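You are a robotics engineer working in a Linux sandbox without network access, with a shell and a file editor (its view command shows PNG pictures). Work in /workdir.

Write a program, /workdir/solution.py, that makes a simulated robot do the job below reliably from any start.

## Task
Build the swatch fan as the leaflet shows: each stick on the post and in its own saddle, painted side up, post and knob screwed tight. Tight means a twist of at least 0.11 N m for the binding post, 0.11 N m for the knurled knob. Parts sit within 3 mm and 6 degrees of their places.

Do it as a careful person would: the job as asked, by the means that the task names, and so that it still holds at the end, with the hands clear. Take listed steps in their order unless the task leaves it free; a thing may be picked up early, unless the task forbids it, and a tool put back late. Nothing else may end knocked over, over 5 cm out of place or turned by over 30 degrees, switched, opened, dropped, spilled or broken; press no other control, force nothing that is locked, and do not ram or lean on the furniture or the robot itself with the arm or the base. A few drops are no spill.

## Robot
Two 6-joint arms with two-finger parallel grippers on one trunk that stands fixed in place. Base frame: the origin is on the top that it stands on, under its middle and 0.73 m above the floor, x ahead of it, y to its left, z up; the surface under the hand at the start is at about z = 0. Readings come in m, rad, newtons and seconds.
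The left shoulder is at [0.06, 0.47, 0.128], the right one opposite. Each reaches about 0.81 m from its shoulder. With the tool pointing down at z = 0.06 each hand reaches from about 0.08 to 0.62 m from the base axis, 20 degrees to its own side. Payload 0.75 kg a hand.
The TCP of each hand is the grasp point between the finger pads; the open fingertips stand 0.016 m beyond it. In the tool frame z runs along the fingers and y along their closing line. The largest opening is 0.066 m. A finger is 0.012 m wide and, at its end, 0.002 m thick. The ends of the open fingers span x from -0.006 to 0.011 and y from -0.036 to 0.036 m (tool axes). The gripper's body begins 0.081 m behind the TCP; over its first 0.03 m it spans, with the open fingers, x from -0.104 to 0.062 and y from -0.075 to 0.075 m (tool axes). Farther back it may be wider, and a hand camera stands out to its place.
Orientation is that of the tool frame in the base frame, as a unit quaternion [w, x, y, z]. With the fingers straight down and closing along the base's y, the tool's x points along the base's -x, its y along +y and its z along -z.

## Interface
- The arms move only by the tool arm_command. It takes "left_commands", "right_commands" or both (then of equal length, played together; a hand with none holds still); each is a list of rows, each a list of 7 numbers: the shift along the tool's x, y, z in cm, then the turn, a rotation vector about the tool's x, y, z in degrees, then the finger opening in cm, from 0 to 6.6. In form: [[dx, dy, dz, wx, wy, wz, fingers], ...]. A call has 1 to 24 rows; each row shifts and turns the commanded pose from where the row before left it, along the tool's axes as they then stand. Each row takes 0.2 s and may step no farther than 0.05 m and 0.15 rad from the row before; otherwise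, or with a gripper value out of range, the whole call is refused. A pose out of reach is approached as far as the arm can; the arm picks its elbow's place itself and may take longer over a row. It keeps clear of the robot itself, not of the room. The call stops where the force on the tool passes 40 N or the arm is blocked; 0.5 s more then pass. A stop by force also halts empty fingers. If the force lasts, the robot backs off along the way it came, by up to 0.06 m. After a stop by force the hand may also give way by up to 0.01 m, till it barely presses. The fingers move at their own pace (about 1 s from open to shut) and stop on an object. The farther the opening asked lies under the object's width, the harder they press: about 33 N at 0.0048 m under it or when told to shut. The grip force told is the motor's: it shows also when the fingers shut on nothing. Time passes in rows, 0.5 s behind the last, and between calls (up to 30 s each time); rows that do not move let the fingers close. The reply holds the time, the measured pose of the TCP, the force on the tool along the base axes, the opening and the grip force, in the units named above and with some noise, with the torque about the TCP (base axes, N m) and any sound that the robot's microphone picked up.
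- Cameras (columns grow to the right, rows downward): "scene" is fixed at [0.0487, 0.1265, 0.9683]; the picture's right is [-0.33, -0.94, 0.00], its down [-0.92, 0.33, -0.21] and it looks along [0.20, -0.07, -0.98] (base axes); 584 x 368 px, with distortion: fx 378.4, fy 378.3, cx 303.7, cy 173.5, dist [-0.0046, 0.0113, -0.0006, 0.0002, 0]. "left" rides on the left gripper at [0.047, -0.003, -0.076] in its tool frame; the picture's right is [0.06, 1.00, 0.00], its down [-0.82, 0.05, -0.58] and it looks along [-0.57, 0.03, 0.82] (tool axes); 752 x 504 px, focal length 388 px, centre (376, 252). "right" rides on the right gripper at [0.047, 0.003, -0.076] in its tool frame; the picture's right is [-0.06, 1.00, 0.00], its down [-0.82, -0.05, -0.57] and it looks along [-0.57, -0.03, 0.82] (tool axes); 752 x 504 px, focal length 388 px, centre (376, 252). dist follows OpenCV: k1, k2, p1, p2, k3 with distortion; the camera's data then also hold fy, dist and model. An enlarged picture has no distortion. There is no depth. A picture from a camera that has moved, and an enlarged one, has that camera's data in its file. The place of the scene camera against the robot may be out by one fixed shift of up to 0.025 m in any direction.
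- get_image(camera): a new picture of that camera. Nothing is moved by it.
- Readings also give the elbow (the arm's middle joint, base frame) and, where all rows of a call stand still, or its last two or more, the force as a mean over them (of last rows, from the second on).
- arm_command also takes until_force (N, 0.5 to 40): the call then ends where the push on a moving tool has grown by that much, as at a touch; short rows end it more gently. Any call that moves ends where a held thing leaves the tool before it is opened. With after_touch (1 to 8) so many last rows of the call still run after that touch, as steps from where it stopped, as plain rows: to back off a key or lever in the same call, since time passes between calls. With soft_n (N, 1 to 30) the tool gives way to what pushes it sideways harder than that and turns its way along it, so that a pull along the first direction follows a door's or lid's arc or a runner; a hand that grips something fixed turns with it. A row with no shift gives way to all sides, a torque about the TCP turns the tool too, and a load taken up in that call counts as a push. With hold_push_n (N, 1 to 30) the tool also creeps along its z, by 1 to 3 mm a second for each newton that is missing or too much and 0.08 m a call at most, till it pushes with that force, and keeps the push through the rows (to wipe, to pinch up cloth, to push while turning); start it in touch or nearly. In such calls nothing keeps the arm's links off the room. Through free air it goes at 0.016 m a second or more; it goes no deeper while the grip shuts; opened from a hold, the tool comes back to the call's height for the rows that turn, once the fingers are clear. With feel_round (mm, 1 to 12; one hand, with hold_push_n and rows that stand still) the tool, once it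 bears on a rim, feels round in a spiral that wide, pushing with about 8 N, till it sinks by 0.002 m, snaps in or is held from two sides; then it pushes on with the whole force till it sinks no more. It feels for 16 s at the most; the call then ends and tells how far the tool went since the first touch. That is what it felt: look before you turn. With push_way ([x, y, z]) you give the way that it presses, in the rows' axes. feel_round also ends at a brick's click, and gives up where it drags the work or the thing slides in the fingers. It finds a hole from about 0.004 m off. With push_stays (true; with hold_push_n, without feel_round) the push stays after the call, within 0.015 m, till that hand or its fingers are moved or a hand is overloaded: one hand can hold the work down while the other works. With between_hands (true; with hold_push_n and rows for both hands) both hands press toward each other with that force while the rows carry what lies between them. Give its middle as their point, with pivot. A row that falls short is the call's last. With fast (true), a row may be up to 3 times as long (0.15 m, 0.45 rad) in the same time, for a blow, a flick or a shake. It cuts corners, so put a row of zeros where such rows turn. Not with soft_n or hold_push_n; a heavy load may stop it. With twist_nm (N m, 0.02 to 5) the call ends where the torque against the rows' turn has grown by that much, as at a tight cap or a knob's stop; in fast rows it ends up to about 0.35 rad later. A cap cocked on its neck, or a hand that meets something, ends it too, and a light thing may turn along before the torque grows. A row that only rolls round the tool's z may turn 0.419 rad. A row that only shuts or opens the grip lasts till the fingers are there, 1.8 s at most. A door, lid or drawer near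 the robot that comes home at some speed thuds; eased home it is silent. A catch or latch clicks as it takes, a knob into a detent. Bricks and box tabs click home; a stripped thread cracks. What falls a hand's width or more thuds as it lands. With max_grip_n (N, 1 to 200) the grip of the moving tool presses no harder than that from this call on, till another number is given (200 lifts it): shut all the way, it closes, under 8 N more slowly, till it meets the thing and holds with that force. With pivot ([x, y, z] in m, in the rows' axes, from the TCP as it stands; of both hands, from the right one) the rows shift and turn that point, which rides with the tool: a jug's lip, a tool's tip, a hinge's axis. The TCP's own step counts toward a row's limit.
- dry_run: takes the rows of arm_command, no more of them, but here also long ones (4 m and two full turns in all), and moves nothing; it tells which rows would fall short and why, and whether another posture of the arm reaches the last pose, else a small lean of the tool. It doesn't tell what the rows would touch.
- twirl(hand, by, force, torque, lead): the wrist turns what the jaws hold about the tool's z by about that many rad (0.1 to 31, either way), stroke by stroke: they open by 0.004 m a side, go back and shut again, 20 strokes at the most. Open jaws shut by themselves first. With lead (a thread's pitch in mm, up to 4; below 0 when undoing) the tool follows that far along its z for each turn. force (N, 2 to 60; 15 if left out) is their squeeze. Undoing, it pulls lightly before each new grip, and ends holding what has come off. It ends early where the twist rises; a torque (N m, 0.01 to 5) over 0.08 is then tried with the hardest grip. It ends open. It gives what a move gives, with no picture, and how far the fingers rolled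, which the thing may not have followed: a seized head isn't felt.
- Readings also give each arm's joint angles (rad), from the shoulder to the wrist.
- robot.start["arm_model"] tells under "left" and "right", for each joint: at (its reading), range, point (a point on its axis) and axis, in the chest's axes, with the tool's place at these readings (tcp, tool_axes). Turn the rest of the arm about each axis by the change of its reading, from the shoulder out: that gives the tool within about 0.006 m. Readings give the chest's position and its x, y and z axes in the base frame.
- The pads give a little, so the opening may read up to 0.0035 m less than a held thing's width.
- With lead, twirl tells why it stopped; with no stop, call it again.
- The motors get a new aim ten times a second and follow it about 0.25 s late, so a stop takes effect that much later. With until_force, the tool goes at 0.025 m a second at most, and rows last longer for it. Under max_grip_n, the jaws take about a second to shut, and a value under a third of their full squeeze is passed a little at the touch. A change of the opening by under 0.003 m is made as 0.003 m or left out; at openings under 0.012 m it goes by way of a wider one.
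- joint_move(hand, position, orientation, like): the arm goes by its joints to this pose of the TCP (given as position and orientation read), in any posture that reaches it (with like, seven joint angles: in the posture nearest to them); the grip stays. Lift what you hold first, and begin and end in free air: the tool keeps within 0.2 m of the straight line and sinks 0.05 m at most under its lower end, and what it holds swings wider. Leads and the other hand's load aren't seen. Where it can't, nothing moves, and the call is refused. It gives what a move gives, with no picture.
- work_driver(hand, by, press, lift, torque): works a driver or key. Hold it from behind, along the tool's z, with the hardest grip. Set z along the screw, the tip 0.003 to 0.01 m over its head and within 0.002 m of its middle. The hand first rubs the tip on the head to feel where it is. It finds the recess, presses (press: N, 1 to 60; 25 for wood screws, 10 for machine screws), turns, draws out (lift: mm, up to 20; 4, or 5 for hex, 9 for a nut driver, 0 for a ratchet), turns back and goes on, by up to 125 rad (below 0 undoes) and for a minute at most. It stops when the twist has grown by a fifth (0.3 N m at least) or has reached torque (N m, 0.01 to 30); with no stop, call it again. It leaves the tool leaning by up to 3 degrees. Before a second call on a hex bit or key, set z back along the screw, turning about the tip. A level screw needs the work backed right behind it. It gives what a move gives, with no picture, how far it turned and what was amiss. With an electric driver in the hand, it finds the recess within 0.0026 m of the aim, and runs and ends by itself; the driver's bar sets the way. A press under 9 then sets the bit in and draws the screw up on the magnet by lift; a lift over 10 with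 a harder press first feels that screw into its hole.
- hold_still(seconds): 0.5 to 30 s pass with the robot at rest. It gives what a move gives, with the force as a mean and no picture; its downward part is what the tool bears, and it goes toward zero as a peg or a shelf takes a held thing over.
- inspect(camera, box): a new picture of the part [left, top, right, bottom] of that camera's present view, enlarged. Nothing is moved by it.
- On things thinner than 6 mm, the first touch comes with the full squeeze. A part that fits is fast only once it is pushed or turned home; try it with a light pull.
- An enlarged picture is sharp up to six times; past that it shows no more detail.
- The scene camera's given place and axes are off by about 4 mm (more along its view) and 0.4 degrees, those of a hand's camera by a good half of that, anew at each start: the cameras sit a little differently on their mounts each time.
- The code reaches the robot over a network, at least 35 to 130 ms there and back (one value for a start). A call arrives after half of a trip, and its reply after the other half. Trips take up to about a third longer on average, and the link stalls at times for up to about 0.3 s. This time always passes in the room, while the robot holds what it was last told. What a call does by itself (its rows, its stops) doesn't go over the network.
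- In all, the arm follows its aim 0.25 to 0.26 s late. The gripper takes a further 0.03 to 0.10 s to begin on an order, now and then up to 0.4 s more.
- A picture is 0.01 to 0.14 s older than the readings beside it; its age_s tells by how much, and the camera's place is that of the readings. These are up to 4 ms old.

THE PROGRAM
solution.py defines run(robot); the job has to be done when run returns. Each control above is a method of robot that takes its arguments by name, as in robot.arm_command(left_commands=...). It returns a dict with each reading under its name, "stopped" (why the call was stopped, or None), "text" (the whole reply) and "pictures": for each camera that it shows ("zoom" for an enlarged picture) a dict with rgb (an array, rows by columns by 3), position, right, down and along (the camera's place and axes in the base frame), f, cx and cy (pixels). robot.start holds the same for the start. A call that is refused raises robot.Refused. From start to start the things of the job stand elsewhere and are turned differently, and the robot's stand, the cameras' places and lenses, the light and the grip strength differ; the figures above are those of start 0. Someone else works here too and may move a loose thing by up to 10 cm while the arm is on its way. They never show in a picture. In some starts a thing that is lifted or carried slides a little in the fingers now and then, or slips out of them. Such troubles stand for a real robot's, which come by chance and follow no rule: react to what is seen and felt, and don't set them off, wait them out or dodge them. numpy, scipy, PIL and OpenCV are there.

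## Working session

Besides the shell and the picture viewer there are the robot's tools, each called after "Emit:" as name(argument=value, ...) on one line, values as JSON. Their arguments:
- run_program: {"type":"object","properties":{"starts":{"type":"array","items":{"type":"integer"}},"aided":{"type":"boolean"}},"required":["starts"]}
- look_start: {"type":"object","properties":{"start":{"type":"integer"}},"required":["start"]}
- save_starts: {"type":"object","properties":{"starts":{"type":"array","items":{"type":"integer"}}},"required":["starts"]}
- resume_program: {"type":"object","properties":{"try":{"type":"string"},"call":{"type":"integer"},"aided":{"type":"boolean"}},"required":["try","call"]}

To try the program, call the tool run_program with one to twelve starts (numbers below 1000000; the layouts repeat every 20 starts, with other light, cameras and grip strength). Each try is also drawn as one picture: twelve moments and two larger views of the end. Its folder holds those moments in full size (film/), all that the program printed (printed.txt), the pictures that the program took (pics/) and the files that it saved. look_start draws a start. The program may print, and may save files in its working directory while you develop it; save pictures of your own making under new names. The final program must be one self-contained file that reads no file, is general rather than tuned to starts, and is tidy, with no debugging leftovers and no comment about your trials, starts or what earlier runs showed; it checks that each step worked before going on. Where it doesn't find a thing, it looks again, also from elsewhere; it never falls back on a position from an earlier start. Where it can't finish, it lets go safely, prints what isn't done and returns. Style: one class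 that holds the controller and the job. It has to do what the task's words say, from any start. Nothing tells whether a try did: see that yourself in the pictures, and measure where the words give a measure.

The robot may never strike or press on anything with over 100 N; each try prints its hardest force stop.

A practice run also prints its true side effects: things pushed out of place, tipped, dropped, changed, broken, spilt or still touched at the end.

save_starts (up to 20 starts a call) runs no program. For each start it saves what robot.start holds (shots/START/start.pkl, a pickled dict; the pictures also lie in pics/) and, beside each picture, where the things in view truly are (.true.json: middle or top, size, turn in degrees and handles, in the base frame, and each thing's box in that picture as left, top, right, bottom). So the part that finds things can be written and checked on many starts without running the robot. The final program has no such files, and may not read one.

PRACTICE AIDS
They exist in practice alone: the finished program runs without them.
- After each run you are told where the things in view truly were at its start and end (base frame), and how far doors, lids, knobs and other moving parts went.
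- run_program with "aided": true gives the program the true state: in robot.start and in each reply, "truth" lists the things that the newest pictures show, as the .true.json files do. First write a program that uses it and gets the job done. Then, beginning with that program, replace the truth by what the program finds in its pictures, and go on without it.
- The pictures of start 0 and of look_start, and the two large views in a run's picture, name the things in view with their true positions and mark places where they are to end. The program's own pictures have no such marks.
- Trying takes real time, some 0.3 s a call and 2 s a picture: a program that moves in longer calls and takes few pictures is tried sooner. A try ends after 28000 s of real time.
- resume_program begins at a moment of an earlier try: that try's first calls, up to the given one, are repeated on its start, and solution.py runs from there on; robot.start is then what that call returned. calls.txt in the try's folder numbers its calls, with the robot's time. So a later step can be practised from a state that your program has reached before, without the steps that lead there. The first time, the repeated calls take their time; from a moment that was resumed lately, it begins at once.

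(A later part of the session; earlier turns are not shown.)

```bash
cd /workdir/dev; cat p1b_shapes.py p2_vis.py
```

```text
PLATE_TOP, STUD_TOP, POST_LEDGE, POST_TOP, REST_TOP = MM * np.array([12, 20, 71, 80, 15])
SADDLES = [at(z=(24 + 3.1 * k) * MM, yaw=(77 - 14 * k) * DEG) for k in range(12)]


def stand_shape():
    """A half-round plate with the stud at the origin and twelve forked saddles round its rim."""
    rim = [(x, y) for x, y in circle(87.8, 72) if x > -1]
    shape = [prism(rim + [(-27.8, 87.8), (-27.8, -87.8)], 0, 12), turned((3, 12), (3, 18.5), (2, 20))]
    for saddle in SADDLES:
        parts = [prism([(r, t) for r in (74.6, 82.5) for t in (-8.85, 8.85)], 12 - saddle[2, 3] / MM, 0)]
        cheek = (6.2, 0), (6.2, 3.2), (8.5, 6.1), (8.85, 6.1), (8.85, 0)
        parts += [solid([(r, side * t, z) for r in (74.6, 82.5) for t, z in cheek]) for side in (-1, 1)]
        shape += placed(parts, saddle)
    return shape


def stick_shape():
    """The ring's hole is at the origin, the underside at z = 0 and the nail along x."""
    oval = np.sign(circle(1)) * abs(circle(1)) ** np.where(circle(1)[:, :1] > 0, 0.73, 0.54) * (19, 8.6)
    layers = (109, 1, 1.6), (109, 0.94, 3.7), (104, 0.5, 5.2)
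    nail = solid([(middle + x * size, y * size, z) for middle, size, z in layers for x, y in oval])
    nail.sharp[:] = False
    seam = prism([(x, y) for x in (4.6, 9.5) for y in (-5.4, 5.4)], 2, 3.3)
    seam.ends, seam.sides, seam.sharp = seam.ends[:0], seam.sides[:0], seam.sharp[:0]
    return [turned((8.1, 0), (8.1, 3)), turned((3.74, 3), (3.74, 3.02)), seam, nail,
            prism([(x, y) for x in (6, 91.5) for y in (-5.66, 5.66)], 0, 3)]


STAND, STICK = stand_shape(), stick_shape()
POST = [turned((11.5, 0), (12.5, 1), (12.5, 11), (11.5, 12)), turned((3, 12), (3, 61)),
        turned((2.9, 61), (2.9, 66.7), (1.8, 68))]
COLLAR = [turned((11.1, 0), (11.1, 9)), turned((3.7, 9), (3.7, 9.02))]
KNOB = [turned((12.15, 0), (13.15, 1), (13.15, 13), (12.15, 14))]
LYING = at(z=14.2 * MM) @ pitched(99.8 * DEG)       # the post on its side, its tip towards x
LYING_POST = placed(POST, LYING)
FINGERTIP = pose((2.5 * MM, 0, 15.6 * MM))

# A finger's visible edges and its whole outline, in the tool frame, with the jaws shut.
FINGER_EDGES = MM * np.array([[(14.39, 12.12, -10.48), (9.36, 0.14, 15.44)],
                              [(5.8, -0.05, 15.7), (-1.5, -0.17, 15.41)],
                              [(-1.38, -0.05, 14.39), (-15.55, 3.89, -24.93)]])
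FINGER_OUTLINE = MM * np.array([(18, 60, -30), (17.4, 18, -23.6), (8.5, 0.3, 15.7), (-2.4, -0.2, 15.4),
                                (-20.9, 5.5, -41.2), (-20, 60, -40)])


def lowest_corner(T):
    """How high the lowest corner of the fingertips is, with the tool at T."""
    return apply(T, MM * np.array([(-1.5, 0, 15.5), (8.5, 0, 15.6)]))[:, 2].min()


def both_fingers(points, opening):
    return [(points + [0, opening / 2, 0]) * [1, side, 1] for side in (-1, 1)]

# The nails in the leaflet's order, lowest first: how light, how red and how blue each is beside its stick.
NAILS = {"red": (-0.54, 0.7, 0.01), "orange": (-0.26, 0.43, -0.31), "yellow": (-0.28, 0.07, -0.69),
         "green": (-0.34, -0.5, -0.32), "teal": (-0.41, -0.66, 0.06), "blue": (-0.32, -0.2, 0.51),
         "purple": (-0.39, 0.31, 0.59), "pink": (-0.1, 0.39, 0.27), "brown": (-0.58, 0.4, -0.19),
         "grey": (-0.13, -0.13, 0.14), "white": (0.0, -0.02, 0.05), "black": (-0.77, -0.04, 0.13)}

# Every part in the order of building: its shape and its place on the stand.
FAN = {"post": (POST, at(z=PLATE_TOP)),
       **{name: (STICK, SADDLES[k] @ at(z=-0.1 * k * MM) @ pitched(-0.1 * k / 78)) for k, name in enumerate(NAILS)},
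       "collar": (COLLAR, at(z=60 * MM)), "knob": (KNOB, at(z=POST_LEDGE))}
SCREWS = "post", "knob"
NAIL_POINTS = MM * np.array([(x, y, 4.5) for x in range(98, 123, 3) for y in range(-4, 5, 2)])


# ------------------------------------------------------------------ grips (poses of the tool in a part's frame)

def pinch(x, lean, height, yaw=0.0):
    """The grip with the fingertips at x and their lowest corner at this height."""
    T = hand_pose((x, 0, 0), yaw, lean) @ inverse(FINGERTIP)
    return at(z=height - lowest_corner(T)) @ T


SCREW_GRIP = pinch(-2 * MM, 0, 2 * MM)


def round_grips(leans):
    return [(abs(lean) / 5, pinch(0, lean * DEG, 1.5 * MM)) for lean in leans]


def on_rest(T):
    return abs(T[2, 3] - REST_TOP) < 5 * MM


def stick_grips(resting, places=(0,)):
    """Grips across a stick, so many mm from its hole.

    On its rest the fingertips can go below it; on the table a leaning hand takes it near its lowest corner."""
    grips = []
    for x, yaw, lean in product(places, (0, np.pi), (0, 12, -12, 24, -24)):
        if resting:
            drawback, grip = abs(lean) / 5, pinch(x * MM, lean * DEG, (-3.5 - abs(lean) / 24) * MM, yaw)
        else:
            drawback, grip = (lean / 6) ** 2, pinch((x + 2 * np.sign(lean) * np.cos(yaw)) * MM, lean * DEG, 0.2 * MM, yaw)
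        grips.append((drawback + yaw + x / 15, grip))
    return grips


# The tool's way, in a stick's frame, that swings the stick past upright and then trails its nail over the table.
TURN_OVER = [at(x * MM, 0, z * MM) @ pitched(turn * DEG) @ pinch(3.3 * MM, -35 * DEG, 0.2 * MM, np.pi)
             for x, z, turn in ((0, 0, 0), (0, 90, 30), (5, 135, 70), (18, 135, 105),
                                (18, 127, 105), (62, 113, 105), (96, 90, 92), (124, 58, 78), (138, 25, 65))]
# Poses from which the camera sees all of a stick.
STICK_VIEWS = [(lean / 5, pinch((64 - 30 * np.cos(yaw)) * MM, lean * DEG, HOVER, yaw))
               for yaw in np.arange(4) * np.pi / 2 for lean in (0, 20)]


def width_in(shape, grip):
    """How wide a part of this shape is where the grip holds it."""
    if shape is STICK:
        return MM * (16.2 if (grip @ FINGERTIP)[0, 3] < 10 * MM else 11.3)
    return MM * (6 if shape is LYING_POST else 22 if shape is COLLAR else 25)


def all_turns(shape, T):
    """The poses that are as good as T for a part of this shape."""
    return [T] if shape is STICK or shape is LYING_POST else [T @ at(yaw=yaw * DEG) for yaw in range(0, 360, 20)]


# ------------------------------------------------------------------ fitting shapes to pictures

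def make_view(picture, camera, blocked):
    """A picture with its camera's pose; blocked are outlines (base frame) that hide part of it."""
    rgb = picture["rgb"]
    view = SimpleNamespace(rgb=rgb, camera=camera, focal=picture["f"],
                           centre=np.array([picture["cx"], picture["cy"]]) - 0.5,
                           smooth=cv2.GaussianBlur(rgb.astype(np.float32) + 25, (0, 0), 0.7))
    mask = np.zeros(rgb.shape[:2], np.uint8)
    for outline in blocked:
        cv2.fillPoly(mask, [np.round(project(view, outline)).astype(np.int32)], 1)
    view.free = cv2.dilate(mask, np.ones((9, 9), np.uint8)) == 0
    view.free[:3] = view.free[-3:] = view.free[:, :3] = view.free[:, -3:] = False
    view.white = np.percentile(view.smooth[view.free][::50], 75, axis=0)
    return view


def project(view, points):
    local = (np.asarray(points) - view.camera[:3, 3]) @ view.camera[:3, :3]
    return local[..., :2] / np.maximum(local[..., 2:], 0.005) * view.focal + view.centre


def in_sight(view, pixels):
    height, width = view.free.shape
    return view.free[np.clip(pixels[..., 1], 0, height - 1).astype(int),
                     np.clip(pixels[..., 0], 0, width - 1).astype(int)]


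def lookup(image, pixels):
    return cv2.remap(image, pixels.astype(np.float32), None, cv2.INTER_LINEAR,
                     borderMode=cv2.BORDER_REPLICATE)


def hidden(points, eye, shape):
    """Which points have a solid of the shape between them and the eye."""
    out = np.zeros(len(points), bool)
    for part in shape:
        planes = part.planes @ inverse(part.frame)
        near = points @ planes[:, :3].T + planes[:, 3] + 0.02 * MM
        far = planes[:, :3] @ eye + planes[:, 3] + 0.02 * MM
        maybe = np.flatnonzero(~((near > 0) & (far > 0)).any(1) & ~out)
        near = near[maybe]
        crossing = near / (near - far + 1e-12)
        enter = np.where(near > 0, crossing, 0).max(1)
        leave = np.where(far > 0, crossing, 1).min(1)
        out[maybe] = (leave - enter) * norm(points[maybe] - eye) > 0.1 * MM
    return out


def along_lines(ends, spacing):
    """Points spread along these line pieces, and the lines' directions there."""
    span = ends[:, 1] - ends[:, 0]
    length = norm(span)
    marks = np.arange(spacing / 2, length.sum(), spacing)
    piece = np.searchsorted(np.cumsum(length), marks)
    share = 1 - (np.cumsum(length)[piece] - marks) / length[piece]
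    return ends[piece, 0] + span[piece] * share[:, None], span[piece] / length[piece, None]


def visible_edges(shape, eye, spacing, screens=()):
    """Points on the shape's outline and creases that can be seen from the eye."""
    ends = []
    for part in shape:
        facing = part.sides @ np.r_[apply(inverse(part.frame), eye), 1] > 0
        ends.append(apply(part.frame, part.ends[(facing[:, 0] != facing[:, 1]) | (part.sharp & facing.any(1))]))
    points, ways = along_lines(np.concatenate(ends), spacing)
    seen = ~hidden(points, eye, [*shape, *screens])
    return points[seen], ways[seen]


def edges_in_picture(view, T, edges):
    """The edge points that fall in the free part of the picture, their pixels and directions."""
    points, ways = edges
    pixels = project(view, apply(T, points))
    along = project(view, apply(T, points + MM * ways)) - pixels
    distance = norm(apply(T, points) - view.camera[:3, 3])
    keep = in_sight(view, pixels) & (norm(along) > 0.25 * MM * view.focal / distance)
    return points[keep], pixels[keep], along[keep] / norm(along[keep])[:, None]


def contrast_steps(view, pixels, along, reach):
    """Where the picture changes across each edge point, within reach, and how clearly (0 to 1)."""
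    across = along @ [[0, 1], [-1, 0]]
    offsets = np.arange(-reach - 1.5, reach + 2, 0.5)
    lines = pixels[:, None] + offsets[:, None] * across[:, None]
    profile = sum(lookup(view.smooth, lines + side * along[:, None]) for side in (-1.5, 0, 1.5))
    slope = norm(profile[:, 2:] - profile[:, :-2])
    before, here, after = slope[:, :-2], slope[:, 1:-1], slope[:, 2:]
    peak = (here > before) & (here >= after)
    fine = np.where(peak, 0.25 * (before - after) / np.minimum(before - 2 * here + after, -1e-9), 0)
    clearness = np.clip((here / norm(profile[:, 2:-2]) - 0.015) / 0.08, 0, 1)
    return across, offsets[2:-2] + fine, clearness * peak


def fit_edges(view, T, edges, expected, spread, widths):
    """Move T till the edges lie on the picture's, for each width of the search in turn.

    spread says how far the pose may be from the expected one along and about its own axes."""
    stiffness = np.diag(1 / np.square(spread))
    result = SimpleNamespace(T=T, score=0.0, count=0, doubt=np.array(spread, float))
    for width in widths:
        points, pixels, along = edges_in_picture(view, result.T, edges)
        if len(points) < 8:
            return SimpleNamespace(T=T, score=0.0, count=0, doubt=np.array(spread, float))
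        across, offsets, clearness = contrast_steps(view, pixels, along, int(2.5 * width + 2))
        slopes = np.stack([((project(view, apply(nudged(result.T, 1e-5 * axis), points)) - pixels) * across).sum(1)
                           for axis in np.eye(6)], 1) / 1e-5
        off, step = local_step(expected, result.T), np.zeros(6)
        shape_error = 0.25 * MM * view.focal / norm(apply(result.T, points.mean(0)) - view.camera[:3, 3])
        variance = 5 * width ** 2 + len(points) / 10 * shape_error ** 2
        for _ in range(6):
            share = clearness * np.exp(-0.5 * ((offsets - (slopes @ step)[:, None]) / width) ** 2)
            total = share.sum(1)
            trust = total / (total + 0.3)
            weighted = slopes.T * (trust / variance)
            system = weighted @ slopes + stiffness
            step = np.linalg.solve(system, weighted @ ((share * offsets).sum(1) / (total + 1e-9)) - stiffness @ off)
        result = SimpleNamespace(T=nudged(result.T, step), score=trust.mean(), count=len(points),
                                 doubt=np.sqrt(np.diag(np.linalg.inv(system))))
    return result


def edge_field(image, blur, full=0.04):
    """Each pixel's edge direction, as the cosine and sine of twice its angle, times its clearness."""
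    image = cv2.GaussianBlur(np.log(image), (0, 0), blur)
    dx, dy = (cv2.Sobel(image, cv2.CV_32F, *order) * (blur / 8) for order in ((1, 0), (0, 1)))
    cosine, sine = (dy * dy - dx * dx).mean(2), (-2 * dx * dy).mean(2)
    size = np.sqrt(np.hypot(cosine, sine)) + 1e-6
    return np.dstack([cosine, sine]) * (np.clip(size / full, 0, 1) / size ** 2)[..., None]


def doubled(along):
    return np.c_[along[:, 0] ** 2 - along[:, 1] ** 2, 2 * along[:, 0] * along[:, 1]]


def slide_into_place(view, T, edges, reach, level):
    """T shifted by up to reach pixels to where its edges match best; level keeps its height."""
    points, pixels, along = edges_in_picture(view, T, edges)
    if len(points) < 8:
        return T
    stride = max(1, int(np.ceil(reach / 20)))
    field = edge_field(view.smooth, 0.6 * stride + 0.4) * view.free[..., None]
    pad = 20 * stride + 1
    field = np.pad(field, ((pad, pad), (pad, pad), (0, 0)))
    half = int(reach // stride) * stride
    match = sum(np.maximum(field[v - half:v + half + 1:stride, u - half:u + half + 1:stride] @ way, 0)
                for (u, v), way in zip(np.round(pixels).astype(int) + pad, doubled(along)))
    row, column = np.unravel_index(match.argmax(), match.shape)
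    middle = apply(T, points.mean(0))
    ray = view.camera[:3, :3] @ np.r_[(project(view, middle) + np.array([column, row]) * stride - half
                                       - view.centre) / view.focal, 1]
    sight = middle - view.camera[:3, 3]
    if level:
        return pose(ray * sight[2] / ray[2] - sight) @ T
    eye = pose(view.camera[:3, 3])
    return eye @ pose(turn=cross(sight / norm(sight), ray / norm(ray))) @ inverse(eye) @ T


def fit_shape(view, shape, expected, spread, off_by=3 * MM, screens=(), level=True):
    """Find the shape's pose in the picture, up to off_by from where it is expected."""
    per_pixel = norm(expected[:3, 3] - view.camera[:3, 3]) / view.focal

    def edges_at(T, spacing):
        back = inverse(T)
        return visible_edges(shape, apply(back, view.camera[:3, 3]), spacing * per_pixel, placed(screens, back))

    T, edges = expected, edges_at(expected, 6)
    reach = off_by / per_pixel
    if reach > 7:
        T = slide_into_place(view, T, edges, reach, level)
    widths = [w for w in (9, 6, 4, 2.5) if w <= max(2.5, reach / (2 if level else 4))]
    T = fit_edges(view, T, edges, expected, spread, widths[-2:] if level else widths).T
    return fit_edges(view, T, edges_at(T, 4), expected, spread, (1.5, 1.0, 0.7))


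def best(candidates):
    return max(candidates, key=lambda candidate: candidate.score)


def fit_held(view, shape, T):
    """Find a part that is expected in the fingers at T, though it may have slid or swung there."""
    def attempt(guess):
        return fit_shape(view, shape, guess, [2 * MM, 0.7 * MM, 2 * MM, 2 * DEG, 4 * DEG, 3 * DEG], 4 * MM, level=False)

    fit = attempt(T)
    if fit.score < 0.5:
        other = best(attempt(T @ at(z=rise * MM, yaw=yaw * DEG) @ pitched(pitch * DEG)) for pitch in (-16, -8, 0, 8, 16)
                     for yaw in ((-5, 0, 5) if shape is STICK else (0,)) for rise in (0, 4))
        return other if other.score > fit.score + 0.08 else fit
    return fit


def hunt_stand(view, guess):
    """Fit the stand where the camera's own pose is in doubt, trying tilts and turns by one saddle round the guess."""
    def attempt(T):
        return fit_shape(view, STAND, T, [30 * MM] * 3 + [10 * DEG] * 3, 20 * MM, level=False)

    fit = attempt(guess)
    for _ in range(4):
        other = best(attempt(fit.T @ pose(turn=axis * (6, 6, 14) * DEG)) for axis in [*np.eye(3), *-np.eye(3)])
        if other.score < fit.score + 0.01:
            break
        fit = other
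    return fit


def table_map(views, height, scale, low=(-0.08, -0.52), high=(0.64, 0.52)):
    """The pictures merged on the level plane at this height, those from straight above counting most.

    The map holds the edges, and how much each spot stands out from what lies round it."""
    x, y = np.meshgrid(*(np.arange(a, b, scale) for a, b in zip(low, high)))
    points = np.dstack([x, y, np.full_like(x, height)])
    layers, total = np.array([0, 0, 1e-4]), 1e-4
    for view in views:
        eye = view.camera[:3, 3]
        per_metre, pixels = view.focal / (eye[2] - height), project(view, points)
        ground = cv2.medianBlur(view.rgb, 2 * int(25 * MM * per_metre) + 1) + np.float32(25)
        odd = np.clip(abs(np.log(view.smooth / ground)).max(2) / 0.35, 0, 1) ** 1.5
        image = lookup(cv2.GaussianBlur(np.dstack([view.smooth, odd]), (0, 0), 0.4 * scale * per_metre), pixels)
        slant = norm(points[..., :2] - eye[:2]) / (eye[2] - height)
        weight = cv2.erode(in_sight(view, pixels).astype(np.uint8), np.ones((3, 3))) * np.exp(-(slant / 0.6) ** 2)
        layers = layers + np.dstack([edge_field(image[..., :3], 0.8, 0.07), image[..., 3]]) * weight[..., None]
        total = total + weight[..., None]
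    *edges, odd = cv2.split((layers / total).astype(np.float32))
    return SimpleNamespace(edges=edges, odd=odd, points=points, scale=scale)


def peaks(plan, score, count):
    """Rows and columns of the highest local peaks of a score over a table map."""
    apart = 2 * int(12 * MM / plan.scale) + 1
    cells = np.argwhere((score == cv2.dilate(score, np.ones((apart, apart)))) & (score > 0.08))
    return sorted(map(tuple, cells), key=lambda cell: -score[cell])[:count]


def scan(plan, shape, yaws, count):
    """The level poses at which the shape's outline matches a table map best."""
    points, ways = visible_edges(shape, np.array([0, 0, 50.0]), plan.scale / 2)
    flat = abs(ways[:, 2]) < 0.7
    points, ways = points[flat], ways[flat] / norm(ways[flat, :2])[:, None]
    half = int(norm(points[:, :2]).max() / plan.scale) + 2
    top, best_yaw = np.zeros((2, *plan.odd.shape))
    for yaw in yaws:
        cells = np.round(apply(at(yaw=yaw), points)[:, :2] / plan.scale).astype(int) + half
        kernel = np.zeros((2 * half + 1, 2 * half + 1, 2), np.float32)
        np.add.at(kernel, (cells[:, 1], cells[:, 0]), doubled(apply(at(yaw=yaw), ways)) / len(cells))
        score = sum(cv2.filter2D(layer, -1, part, borderType=cv2.BORDER_CONSTANT)
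                    for layer, part in zip(plan.edges, cv2.split(kernel)))
        best_yaw[score > top] = yaw
        top = np.maximum(top, score)
    return [at(*plan.points[cell][:2], 0, best_yaw[cell]) for cell in peaks(plan, top, count)]


def spots(plan, count):
    """Small things on a table map: their places, the ways in which something sticks out, the clutter round them."""
    steps = np.arange(-16, 17) * plan.scale
    radius = np.hypot(*np.meshgrid(steps, steps))
    core, band = radius < 13 * MM, abs(radius - 26 * MM) < 5 * MM
    rays = circle(1, 72)[:, None] * np.arange(16, 56, 2)[:, None] * MM / plan.scale
    for cell in peaks(plan, cv2.filter2D(plan.odd, -1, core / core.sum() - band / band.sum()), count):
        around = lookup(plan.odd, rays + cell[::-1])
        reach = np.sqrt(around).mean(1)
        ways = np.flatnonzero((reach > 0.3) & (reach >= np.max([np.roll(reach, k) for k in range(-2, 3)], 0)))
        yield at(*plan.points[cell][:2]), ways * 5 * DEG, around.mean()
```

```bash
cd /workdir/dev; cat p2b_find.py p3_arm.py
```

```text
# ------------------------------------------------------------------ recognising the parts

def level(shift, rise, turn):
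    """The spread of a pose that is known to be level."""
    return [shift, shift, rise, 0.1 * DEG, 0.1 * DEG, turn]


def fit_loose(view, shape, T, off_by):
    """Find a loose part near T; a stick may lie higher or lower than was thought, or aslant."""
    guesses = [T @ at(yaw=turn * DEG) for turn in ((0, -6, 6, -12, 12) if shape is LYING_POST else (0,))]
    if shape is STICK and off_by > 5 * MM:
        guesses += [at(z=height - T[2, 3]) @ T for height in (0, REST_TOP) if abs(height - T[2, 3]) > 5 * MM]
    fit = best(fit_shape(view, shape, guess, level(5 * MM, 4 * MM, 4 * DEG), off_by) for guess in guesses)
    if shape is STICK and fit.score < 0.58:
        tilted = best(fit_shape(view, STICK, guess @ at(60 * MM) @ pitched(pitch * DEG) @ at(-60 * MM),
                                [5 * MM] * 3 + [5 * DEG] * 3, off_by) for guess in guesses for pitch in (-10, -5, 0, 5, 10))
        return tilted if tilted.score > fit.score + 0.05 else fit
    return fit


def corners(shape):
    return np.concatenate([apply(part.frame, part.ends.reshape(-1, 3)) for part in shape])


def tints(view, points, white):
    """How light, how red and how blue the picture is at these points, compared with white."""
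    red, green, blue = np.log(lookup(view.smooth, project(view, points)[None])[0] / white).T
    return np.c_[(red + green + blue) / 3, red - green, blue - green]


def misfits(view, T):
    """For each nail of the leaflet, how unlike it the stick at T is."""
    shaft = apply(T, MM * np.array([(x, y, 3) for x in range(45, 90, 5) for y in (-2, 2)]))
    white = np.median(lookup(view.smooth, project(view, shaft)[None])[0], 0)
    nail = tints(view, apply(T, NAIL_POINTS), white)
    nail = np.median(nail[nail[:, 0] <= np.median(nail[:, 0])], 0)
    nail = np.r_[nail[0] / 2, nail[1:] / (0.6 + norm(nail[1:]))]
    dull = norm(np.median(tints(view, shaft, view.white), 0).clip(None, (0, 1, 1)))
    return norm(nail - list(NAILS.values())) + max(dull - 0.2, 0)


def face_down(view, T):
    """Whether the stick at T lies painted side down: then its shaft is seen to end 7 mm farther along the nail."""
    x, y = np.meshgrid(np.arange(86, 103, 0.25), np.arange(-3, 4))
    patch = np.log(lookup(view.smooth, project(view, apply(T, MM * np.dstack([x, y, np.full_like(x, 3)])))))
    near, far = (steps.max() for steps in np.split(np.median(norm(patch[:, 6:] - patch[:, :-6]), 0), 2))
    print('  face', round(near, 3), round(far, 3))  #D
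    return far > 2.5 * near


def material(view, T):
    """Tells whether a small round part at T is of brass, black or of steel."""
    disc = np.vstack([np.c_[circle(radius * MM), np.full(24, 10 * MM)] for radius in (6, 9, 12)])
    light, _, blue = tints(view, apply(T, disc), view.white).T
    return "brass" if np.percentile(blue, 15) < -0.2 else "black" if np.median(light[:48]) < -0.75 else "steel"


def confirm(views, shape, guess, off_by):
    """Fit the shape in the three views that show it best; the score is their mean, less if they are few."""
    outline = apply(guess, corners(shape))
    views = sorted((view for view in views if in_sight(view, project(view, outline)).mean() > 0.95),
                   key=lambda view: norm(view.camera[:2, 3] - outline.mean(0)[:2]))
    sight = SimpleNamespace(shape=shape, T=guess, score=0.0, views=[])
    for view in views[:3]:
        if sight.views:
            fit = fit_shape(view, shape, sight.T, level(3 * MM, 2 * MM, 2 * DEG), 4 * MM)
        else:
            fit = fit_shape(view, shape, guess, level(5 * MM, 2 * MM, 6 * DEG), off_by)
            sight.T = fit.T
            if fit.score < 0.4:
                break
        sight.views.append((view, fit.T))
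        sight.score += fit.score / (len(views[:3]) + 0.3)
    return sight


def axis_of(T, length=128 * MM):
    return apply(T, [(r, 0, 0) for r in np.linspace(0, length, 17)])


def columns_round(shape, T):
    """Upright cylinders (x, y, top, radius) that cover a part."""
    if shape is STICK:
        return [(*apply(T, (x * MM, 0, 5 * MM)), (6.5 if 0 < x < 100 else 8.5) * MM) for x in range(0, 121, 8)]
    if shape is LYING_POST:
        return [(*apply(T, (x * MM, 0, z * MM)), r * MM) for x, z, r in ((6, 26, 14), (35, 12, 10), (58, 8, 10))]
    return [(*apply(T, (0, 0, 68 * MM if shape is POST else 14 * MM)), 13 * MM)]


def gap(points, others):
    """The least distance over the table between two sets of points."""
    return norm(np.atleast_2d(points)[:, None, :2] - np.atleast_2d(others)[:, :2]).min()


def find_sticks(views, names, known):
    """The named sticks among those on their rests, on the table or on the fan, apart from the known ones."""
    guesses = [T @ at(-60 * MM, 0, height) for height in (REST_TOP, 0, 35 * MM)
               for T in scan(table_map(views, height + 3 * MM, 2 * MM), placed(STICK, at(-60 * MM)),
                             np.arange(0, 360, 4) * DEG, 45)]
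    sights = []
    for sight in sorted((confirm(views, STICK, T, 6 * MM) for T in guesses), key=lambda sight: -sight.score):
        others = [axis_of(T) for T in known + [other.T for other in sights]]
        if sight.score > 0.5 and all(np.median([gap(point, other) for point in axis_of(sight.T)]) > 9 * MM for other in others):
            sight.misfits = np.median([misfits(*seen) for seen in sight.views], 0)
            if sight.misfits.min() < 0.4:
                sights.append(sight)
    wanted = [list(NAILS).index(name) for name in names]
    costs = np.array([sight.misfits[wanted] - sight.score for sight in sights]).reshape(len(sights), len(names))
    return {names[column]: sights[row] for row, column in zip(*linear_sum_assignment(np.minimum(costs, -0.1)))
            if costs[row, column] < -0.1}


def find_small_parts(plan, views, names, taken):
    """The named ones of post, collar and knob, where they lie in the views away from the taken points."""
    found = {}
    for T, ways, clutter in spots(plan, 60):
        if gap(T[:3, 3], taken) < 18 * MM:
            continue
        kinds = [("knob", KNOB, T, "brass", 0.5), ("collar", COLLAR, T, "black", 0.5), ("post", POST, T, "steel", 0.46)]
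        kinds += [("post", LYING_POST, T @ at(yaw=way) @ at(-6 * MM), None, 0.39) for way in ways]
        for name, shape, guess, stuff, least in kinds:
            if name in names:
                sight = confirm(views, shape, guess, 12 * MM)
                sight.score -= 0.3 * clutter
                stuffs = [material(*seen) for seen in sight.views]
                right_stuff = stuff is None or stuff == "brass" in stuffs or stuff in stuffs and "brass" not in stuffs
                if right_stuff and sight.score > (found[name].score if name in found else least):
                    found[name] = sight
    return found


# ------------------------------------------------------------------ the arms

JOINTS = [0, 1, 3, 4, 5, 6]                                    # the third reading is no joint
FRICTION = 1e-3 * np.array([5, 0.3, 1, 2, 1.2, 5.6])           # rad that a joint trails its aim,
LOAD_FRICTION = 1e-3 * np.array([0, 1.6, 1.85, 0, 0, 0])       # and so much more for each N m on it
SOFTNESS = 1e-3 * np.array([0, 2.75, 2.7, 10, 6.3, 0])         # rad that it gives for each N m
# How large the faults of the readings may be: each joint's zero and its bending under weight,
# the place of the arm's foot, and the place of the tool on the wrist.
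FAULT_SIZES = np.r_[[0.04] * 6, 1e-6, [0.01] * 4, 1e-6, [3 * MM] * 3, [0.008] * 3, [2 * MM] * 3, [0.008] * 3]


def make_arm(name, start):
    model, picture = start["arm_model"][name], start["pictures"][name]
    chest = from_axes(start["chest position"], start["chest axes"])
    axes = np.array(model["axis"])[JOINTS] @ chest[:3, :3].T
    tool = chest @ from_axes(model["tcp"], model["tool_axes"])
    camera = from_axes(picture["position"], [picture[k] for k in ("right", "down", "along")])
    zero, points = np.array(model["at"])[JOINTS], apply(chest, model["point"])[JOINTS]
    return SimpleNamespace(name=name, side=1 if name == "left" else -1, zero=zero, tool=tool,
                           axes=axes / norm(axes)[:, None], points=points, spin=np.sign(axes[5] @ tool[:3, 2]),
                           wrist=apply(inverse(tool), points[4]), reach=norm(np.diff(points[[1, 2, 4]], axis=0)).sum(),
                           limits=np.array(model["range"])[JOINTS], mount=inverse(tool) @ camera,
                           faults=np.zeros(len(FAULT_SIZES)), q=zero, aim=zero, jaws=OPEN, opening=OPEN, twist=0.0,
                           snags=[])


def chain(arm, q):
    """The tool's pose as the robot reckons it, its Jacobian, and gravity's torque at each joint."""
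    T, axes, points = np.eye(4), np.zeros((6, 3)), np.zeros((6, 3))
    for k in range(6):
        axes[k], points[k] = T[:3, :3] @ arm.axes[k], apply(T, arm.points[k])
        joint = pose(turn=arm.axes[k] * (q[k] - arm.zero[k]))
        joint[:3, 3] = arm.points[k] - joint[:3, :3] @ arm.points[k]
        T = T @ joint
    T = T @ arm.tool
    centres = np.array([(points[1] + 2 * points[2]) / 3, (points[2] + points[4]) / 2, apply(T, (-0.01, 0, -0.11))])
    borne = np.array([0.8, 0.75, 0.85]) * (np.arange(6)[:, None] <= [1, 2, 5])
    moments = borne @ centres - borne.sum(1)[:, None] * points
    torque = 9.81 * (axes[:, 1] * moments[:, 0] - axes[:, 0] * moments[:, 1])
    return T, np.vstack([cross(axes, T[:3, 3] - points).T, axes.T]), torque


def true_pose(arm, q, faults=None):
    """Where the tool really is when the joints read q."""
    zero, bend, foot, wrist = np.split(arm.faults if faults is None else faults, 4)
    return nudged(nudged(np.eye(4), foot) @ chain(arm, q + zero + bend * chain(arm, q)[2])[0], wrist)


def posture_for(arm, T, near=None):
    """The joint readings that put the tool at T, or None where the arm cannot do that with ease."""
    q = near
    if q is None:
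        def bearing(v):
            return np.arctan2(v[1], v[0])
        swing = bearing(T[:3, 3] - 0.2 * T[:3, 2] - arm.points[0]) - bearing(arm.points[4] - arm.points[0])
        q = np.array([arm.zero[0] + arm.axes[0, 2] * wrapped(swing), 0.3, 1.3, 0, 1.5, 0])
        q[5] = arm.spin * yaw_of(inverse(chain(arm, q)[0]) @ T)
    if norm(apply(T, arm.wrist) - arm.points[1]) > arm.reach + 0.03:
        return None
    for _ in range(25):
        miss, jacobian = base_step(true_pose(arm, q), T), chain(arm, q)[1]
        if abs(miss).max() < 3e-5:
            q = np.r_[q[:5], wrapped(q[5])]
            inside = (q > arm.limits[:, 0] + 0.02).all() and (q < arm.limits[:, 1] - 0.02).all()
            return q if inside and q[2] > STRAIGHTEST_ELBOW and q[4] > STRAIGHTEST_WRIST else None
        step = np.linalg.solve(jacobian.T @ jacobian + 1e-6 * np.eye(6), jacobian.T @ miss)
        q = q + step * min(1, 0.4 / abs(step).max())
    return None


def rows_between(arm, aims, pace):
    """Rows that take the command through these joint aims, at most pace metres at a time."""
    rows = []
    for first, last in zip(aims, aims[1:]):
        count = 1
        while True:
            poses = [chain(arm, q)[0] for q in np.linspace(first, last, count + 1)]
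            steps = np.array([local_step(A, B) for A, B in zip(poses, poses[1:])])
            excess = max(norm(steps[:, :3]).max() / pace, norm(steps[:, 3:]).max() / 0.14)
            if excess <= 1:
                break
            count = int(np.ceil(count * excess))
        rows += [[*(step[:3] * 100), *(step[3:] / DEG), arm.jaws * 100] for step in steps]
    return [[float(number) for number in row] for row in rows]


def hand_spheres(opening):
    """Spheres (x, y, z, radius) that cover the fingers, their rail, the camera, its bracket and the wrist."""
    side = opening / 2 / MM
    half = [(0, side + 1.5, 12, 3), (6, side + 1.5, 12, 3), (-1, side + 2.5, 4, 4.5), (7, side + 2.5, 4, 4.5),
            (2, side + 7, -10, 13), (0, side + 12, -40, 22), (0, 50, -96, 24), (0, 18, -96, 24),
            (50, 0, -88, 18), (-50, 0, -124, 28), (-80, 0, -124, 28), (0, 0, -150, 38), (0, 0, -200, 40)]
    return MM * np.vstack([half, np.array(half) * (1, -1, 1, 1)])


def room_for_hand(T, opening, columns):
    """The gap between a hand at T and the table or the nearest of these columns (x, y, top, radius)."""
    spheres = hand_spheres(opening)
    centres, radii = apply(T, spheres[:, :3]), spheres[:, 3]
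    beside = np.maximum(norm(centres[:, None, :2] - columns[:, :2]) - columns[:, 3], 0)
    gaps = np.hypot(beside, np.maximum(centres[:, None, 2] - columns[:, 2], 0)).min(1) - radii
    bulky = radii > 15 * MM
    return min(np.where(bulky | (gaps < 0), gaps, gaps + 10 * MM).min(), (centres[:, 2] - radii)[bulky].min() + 10 * MM)
```

```bash
cd /workdir/dev; cat p4_job.py
```

```text
class SwatchFan:
    """Controls both arms and builds the fan."""

    def __init__(self, robot):
        self.robot = robot
        self.troubles = Setback, robot.Refused, ValueError, LookupError, cv2.error
        self.arms = [make_arm(name, robot.start) for name in ("left", "right")]
        self.stand = None
        self.loose, self.built, self.unseen = {}, [], list(NAILS)
        self.carried = self.mounted = None
        self.must_survey = False
        self.marks, self.clutter, self.ledges = np.zeros((0, 2)), np.zeros((0, 2)), []
        self.chance = np.random.default_rng(0)
        self.note(robot.start)

    # -------------------------------------------------------------- readings and moves

    def note(self, reply):
        """Take in a reply's readings; the fine reading of the pose sharpens those of the joints."""
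        for arm in self.arms:
            q = np.array(reply[arm.name + "_joint angles"])[JOINTS]
            w, x, y, z = reply[arm.name + "_orientation"]
            read = pose(reply[arm.name + "_position"], Rotation.from_quat([x, y, z, w]).as_rotvec())
            T, jacobian, _ = chain(arm, q)
            weighted = jacobian.T * np.repeat([36, 1], 3)
            arm.q = q + np.linalg.solve(weighted @ jacobian + np.eye(6), weighted @ base_step(T, read))
            arm.hand = true_pose(arm, arm.q)
            arm.opening, arm.twist = reply[arm.name + "_opening"], reply[arm.name + "_ft_torque"][2]
        return reply

    def send(self, arm, rows, **options):
        """Play the rows; tells why the robot stopped short of their end, or None."""
        for first in range(0, len(rows), 24):
            reply = self.note(self.robot.arm_command(**{arm.name + "_commands": rows[first:first + 24]}, **options))
            if any(w in reply['text'].split('truth')[0] for w in ('thud', 'crack', 'click', 'sound', 'heard')): print('  SOUND', [l for l in reply['text'].split('\n') if not l.startswith(('left', 'right', 'time', 'chest', 'truth'))])  #D
            stop = f"the {arm.name} arm fell short" if "out of reach" in reply["text"] else reply["stopped"]
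            if stop:
                print('  stop:', stop[:75], reply[arm.name + "_ft_force"], reply[arm.name + "_ft_torque"], [l for l in reply['text'].split('\n') if 'out of reach' in l])  #D
                arm.aim = arm.q
                self.reset_aim(arm)
                if "left the tool" in stop:
                    raise Setback("a part has slipped out of the fingers")
                if "fell short" in stop or not {"until_force", "twist_nm"} & set(options):
                    arm.snags.append(arm.hand)
                    raise Setback(stop)
                return stop
        return None

    @staticmethod
    def aim_for(arm, q, way=0):
        """The joint aim that brings the arm to rest at q when its joints come from this way."""
        torque = chain(arm, q)[2]
        return q + (FRICTION + LOAD_FRICTION * abs(torque)) * way - SOFTNESS * torque

    def reset_aim(self, arm, q=None):
        """Tell the robot outright what it should aim at, so that rows start from a known pose."""
        aim = self.aim_for(arm, arm.q if q is None else q)
        T = chain(arm, aim)[0]
        x, y, z, w = Rotation.from_matrix(T[:3, :3]).as_quat().tolist()
        with suppress(self.robot.Refused):
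            self.note(self.robot.joint_move(hand=arm.name, position=T[:3, 3].tolist(), orientation=[w, x, y, z],
                                            like=np.insert(aim, 2, 0).tolist()))
            arm.aim = aim

    def drive(self, arm, postures, pace=0.04, **options):
        """Move the joints through these postures, making up for their friction and sag.

        A slow move first takes up the joints' slack, so that they all set off together."""
        ways = np.clip(np.diff([arm.q, *postures], axis=0) / 0.002, -1, 1)
        aims = [self.aim_for(arm, q, way) for q, way in zip(postures, ways)]
        taut = self.aim_for(arm, arm.q, ways[0]) if pace < 0.015 and not options else arm.aim
        rows = rows_between(arm, [arm.aim, taut], 0.04) * (taut is not arm.aim) + rows_between(arm, [taut, *aims], pace)
        arm.aim = aims[-1]
        return self.send(arm, rows, **options)

    def line(self, arm, T, pace=0.02, **options):
        """Move the tool to T along a straight line."""
        step, start = base_step(arm.hand, T), arm.hand
        count = int(max(norm(step[:3]) / 0.01, norm(step[3:]) / 0.1)) + 1
        postures = [arm.q]
        for share in np.arange(1, count + 1) / count:
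            between = pose(start[:3, 3] + share * step[:3], share * step[3:]) @ pose(-start[:3, 3]) @ start
            postures.append(posture_for(arm, between, postures[-1]))
            if postures[-1] is None:
                raise Setback(f"the {arm.name} arm cannot reach along a line")
        return self.drive(arm, postures[1:], pace, **options)

    def travel(self, arm, goal):
        """Go to this posture with the tool on a straight line, turning it as the joints allow."""
        start, end = arm.hand[:3, 3], true_pose(arm, goal)[:3, 3]
        count = int(norm(end - start) / 0.1 + abs(goal - arm.q).max() / 0.8) + 1
        postures = []
        for share in np.arange(1, count) / count:
            q = arm.q + share * (goal - arm.q)
            T = true_pose(arm, q)
            T[:3, 3] = start + share * (end - start)
            straightened = posture_for(arm, T, q)
            postures.append(q if straightened is None or abs(straightened - q).max() > 1 else straightened)
        return self.drive(arm, postures + [goal])

    @staticmethod
    def above(arm, q, height=CLEAR_HEIGHT):
        """The posture that has the tool as at q but up at this height, drawn in if it is out of reach there."""
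        T = true_pose(arm, q)
        T[2, 3] = max(T[2, 3], height)
        inwards = np.r_[arm.points[0, :2] - T[:2, 3], 0]
        postures = (posture_for(arm, pose(share * inwards) @ T, q) for share in np.arange(0, 0.3, 0.02))
        return next((posture for posture in postures if posture is not None), q)

    def rise(self, arm):
        if arm.hand[2, 3] < CLEAR_HEIGHT - 0.01:
            self.travel(arm, self.above(arm, arm.q))

    def go(self, arm, T):
        """Bring the tool to T from above, with the other arm out of the way."""
        goal = posture_for(arm, T)
        if goal is None:
            raise Setback(f"the {arm.name} arm cannot reach the place")
        self.park(self.arms[arm is self.arms[0]])
        self.rise(arm)
        self.travel(arm, self.above(arm, goal))
        if T[2, 3] < CLEAR_HEIGHT:
            self.travel(arm, goal)
        if norm(arm.hand[:3, 3] - T[:3, 3]) > 0.025:
            raise Setback(f"the {arm.name} arm fell short")
        self.reset_aim(arm)

    def settle(self, arm, T, within=0.6 * MM):
        """Correct the tool's pose in small moves till it rests at T, asking a little less each time."""
        for tolerance in within * (1 + np.arange(10) / 8):
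            miss = base_step(arm.hand, T)
            if norm(miss * (1, 1, 0.6, 0.05, 0.05, 0.05)) < tolerance:
                return
            self.line(arm, T)
            arm.aim = arm.aim - 0.3 * np.linalg.solve(chain(arm, arm.q)[1], base_step(arm.hand, T))

    def touch_down(self, arm, T, force=9):
        """Go down towards T till something stops the tool.

        The joints' friction can feel like a touch, so a stop far above T is tried again with more force."""
        for _ in range(5):
            before = arm.hand[2, 3]
            if not self.line(arm, T, pace=0.002, until_force=force):
                return
            if before - arm.hand[2, 3] < 0.7 * MM:
                if arm.hand[2, 3] - T[2, 3] < 14 * MM or force > 14:
                    return
                force += 7

    def roll(self, arm, goal, step, lead=0.0, **options):
        """Turn the tool about its own axis till the wrist is at this angle, advancing by lead in each turn."""
        angle = goal - arm.spin * arm.aim[5]
        count, advance = int(abs(angle) / step) + 1, lead * angle / (2 * np.pi)
        T, jacobian, _ = chain(arm, arm.aim)
        arm.aim = arm.aim + np.linalg.solve(jacobian, np.r_[advance * T[:3, 2], angle * T[:3, 2]])
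        if options: print('  roll', round(angle, 2), 'from', round(arm.q[5], 2))  #D
        return self.send(arm, [[0, 0, advance * 100 / count, 0, 0, angle / count / DEG, arm.jaws * 100]] * count, **options)

    def jaws(self, arm, opening):
        arm.jaws = min(opening, OPEN)
        self.send(arm, [[0] * 6 + [arm.jaws * 100]], max_grip_n=200)

    def look(self, arm):
        picture = self.robot.get_image(camera=arm.name)["pictures"][arm.name]
        return self.view_of(arm, picture, arm.q, arm.opening)

    @staticmethod
    def view_of(arm, picture, q, opening):
        hand = true_pose(arm, q)
        view = make_view(picture, hand @ arm.mount, [apply(hand, o) for o in both_fingers(FINGER_OUTLINE, opening)])
        view.source = picture, q, opening
        return view

    def park(self, arm):
        home = hand_pose((0.25, 0.42 * arm.side, 0.3), 0)
        if norm(arm.hand[:3, 3] - home[:3, 3]) > 0.03:
            self.rise(arm)
            with suppress(Setback):
                self.travel(arm, posture_for(arm, home))
            if norm(arm.hand[:3, 3] - home[:3, 3]) > 0.03:
                self.reset_aim(arm, posture_for(arm, home))
            if norm(arm.hand[:3, 3] - home[:3, 3]) > 0.03:
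                raise Setback(f"the {arm.name} arm cannot get out of the way")

    # -------------------------------------------------------------- calibration

    def survey_poses(self, arm):
        """Postures high over the table from which the hand's camera sees it all, a little different each time."""
        shift = self.chance.uniform(-0.03, 0.03, 2) * self.must_survey
        plan = [(0.25, 0.16, -90), (0.2, 0.3, -90), (0.28, 0.04, -90), (0.16, 0.2, 0), (0.3, 0.24, 0),
                (0.2, 0.2, -150), (0.2, 0.14, 60), (0.22, 0.29, 150)]
        poses = [hand_pose((x + shift[0], (y + shift[1]) * arm.side, 0.3), yaw * DEG * arm.side, -20 * DEG) for x, y, yaw in plan]
        return [q for q in (posture_for(arm, T) for T in poses) if q is not None]

    def survey_with(self, arm):
        """This hand's pictures of the whole table."""
        self.park(self.arms[arm is self.arms[0]])
        self.rise(arm)
        views = []
        for q in self.survey_poses(arm):
            self.travel(arm, q)
            views.append(self.look(arm))
        return views

    def find_mount(self, arm, views):
        """Find where the camera really sits on the hand, from the fingers' edges in its pictures."""
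        found = []
        for picture, _, opening in (view.source for view in views):
            edges = along_lines(np.concatenate(both_fingers(FINGER_EDGES, opening)), 0.7 * MM)
            view = make_view(picture, np.eye(4), [])
            fit = fit_edges(view, inverse(arm.mount), edges, inverse(arm.mount), [2.5 * MM] * 3 + [0.15 * DEG] * 3,
                            (12, 8, 5, 3, 2, 1.5, 1, 0.7))
            found.append(local_step(arm.mount, inverse(fit.T)))
        arm.mount = nudged(arm.mount, np.median(found, 0))

    def learn_faults(self, sightings):
        """Fit both arms' faults and the stand's place to where the cameras have seen the stand."""
        size = len(FAULT_SIZES)

        def misses(x):
            out = [x[:-3]]
            for arm, q, seen in sightings:
                faults = FAULT_SIZES * x[:size] if arm is self.arms[0] else FAULT_SIZES * x[size:-3]
                miss = local_step(at(x[-3], x[-2], 0, x[-1]), true_pose(arm, q, faults) @ arm.mount @ seen)
                miss = miss / np.repeat([0.5 * MM, 0.15 * DEG], 3) / max(1, norm(seen[:3, 3]) / 0.2) ** 1.5
                out.append(miss / (1 + miss @ miss / 50) ** 0.25)
            return np.concatenate(out)

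        guess = np.r_[np.concatenate([arm.faults / FAULT_SIZES for arm in self.arms]),
                      self.stand[:2, 3], yaw_of(self.stand)]
        x = least_squares(misses, guess, x_scale=np.r_[np.ones(2 * size), 0.01, 0.01, 0.02], ftol=1e-3, max_nfev=12).x
        self.stand = at(x[-3], x[-2], 0, x[-1])
        for arm, faults in zip(self.arms, np.split(x[:-3], 2)):
            arm.faults = FAULT_SIZES * faults
            arm.hand = true_pose(arm, arm.q)

    def stand_poses(self, arm, count=9):
        """Postures, as unlike each other as can be, from which the camera looks at the stand."""
        middle = apply(self.stand, (0.03, 0, 0.02))
        choice = []
        for yaw, height, lean, roll in np.random.default_rng(0).uniform((-125, 0.13, -20, -12), (125, 0.19, 28, 12), (150, 4)):
            T = hand_pose((0, 0, height), yaw * DEG, lean * DEG) @ pose(turn=(roll * DEG, 0, 0))
            camera = T @ arm.mount
            sight = camera[:3, :3] @ (0, 0.08, 1)
            T[:3, 3] += middle - camera[:3, 3] - sight * (middle[2] - camera[2, 3]) / sight[2]
            hand = apply(T, [(0, 0, 0), (0, 0, -0.2)])
            if norm(hand[:, :2]).min() > 0.16 and hand[:, 0].max() < middle[0] + 0.06 and norm(T[:3, 3] - middle) < 0.26:
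                choice.append(posture_for(arm, T))
        choice = np.array([q for q in choice if q is not None]).reshape(-1, 6)
        chosen = [arm.q]
        for _ in range(min(count, len(choice))):
            unlike = norm((choice[:, None] - chosen) * [1, 1, 1, 2, 1, 0.6]).min(1)
            chosen.append(choice[unlike.argmax()])
        return sorted(chosen[1:], key=lambda q: q[5])

    def sight_stand(self, arm, q):
        """Look at the stand from this posture; gives the fit."""
        self.travel(arm, q)
        view = self.look(arm)
        fit = hunt_stand(view, self.stand)
        print(arm.name, round(fit.score, 2), fit.count, (local_step(self.stand, fit.T) / np.repeat([MM, DEG], 3)).round(1))  #D
        fit.seen = inverse(view.camera) @ fit.T
        return fit

    def first_sighting(self, arm, views):
        """Search the views for the stand; gives the posture, and the stand's pose as the camera saw it."""
        for view in (self.view_of(arm, *view.source) for view in views):
            rough = [fit_shape(view, STAND, T, [30 * MM] * 3 + [10 * DEG] * 3, 20 * MM, level=False)
                     for T in scan(table_map([view], PLATE_TOP, 4 * MM), STAND[:1], np.arange(0, 360, 6) * DEG, 4)]
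            fit = hunt_stand(view, best(rough).T) if rough else None
            print('first', arm.name, [round(r.score, 2) for r in rough], fit.score, fit.count)  #D
            if fit and fit.score > 0.45 and fit.count > 150:
                if self.stand is None:
                    self.stand = at(*fit.T[:2, 3], 0, yaw_of(fit.T))
                return view.source[1], inverse(view.camera) @ fit.T
        raise Setback("the stand is nowhere to be seen")

    def calibrate(self):
        """Survey the table, find the stand, and learn from it how far the arms' readings are out."""
        self.stand = None
        for arm in self.arms:
            arm.faults = np.zeros(len(FAULT_SIZES))
            self.reset_aim(arm)
            self.park(arm)
        sightings, survey = [], []
        for arm in self.arms:
            views = self.survey_with(arm)
            self.find_mount(arm, views)
            survey += [(arm, view.source) for view in views]
            sightings.append((arm, *self.first_sighting(arm, views)))
            self.learn_faults(sightings)
            for q in self.stand_poses(arm):
                fit = self.sight_stand(arm, q)
                if fit.score > 0.45:
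                    sightings.append((arm, arm.q, fit.seen))
                    self.learn_faults(sightings)
            self.travel(arm, self.survey_poses(arm)[0])
            self.park(arm)
            if sum(sighting[0] is arm for sighting in sightings) < 5:
                raise Setback(f"the {arm.name} camera has lost sight of the stand")
        fit = self.sight_stand(*sightings[1][:2])
        if fit.score < 0.45 or norm(local_step(self.stand, fit.T)[:3]) > 8 * MM:
            raise Setback("the stand has been moved")
        self.take_stock([self.view_of(arm, *source) for arm, source in survey])
        self.ledges = [(*apply(part.T, (x * MM, y * MM, 0))[:2], 3.5 * MM, 13 * MM) for part in self.loose.values()
                       if on_rest(part.T) for x in range(14, 103, 11) for y in (-9, 9)]
```

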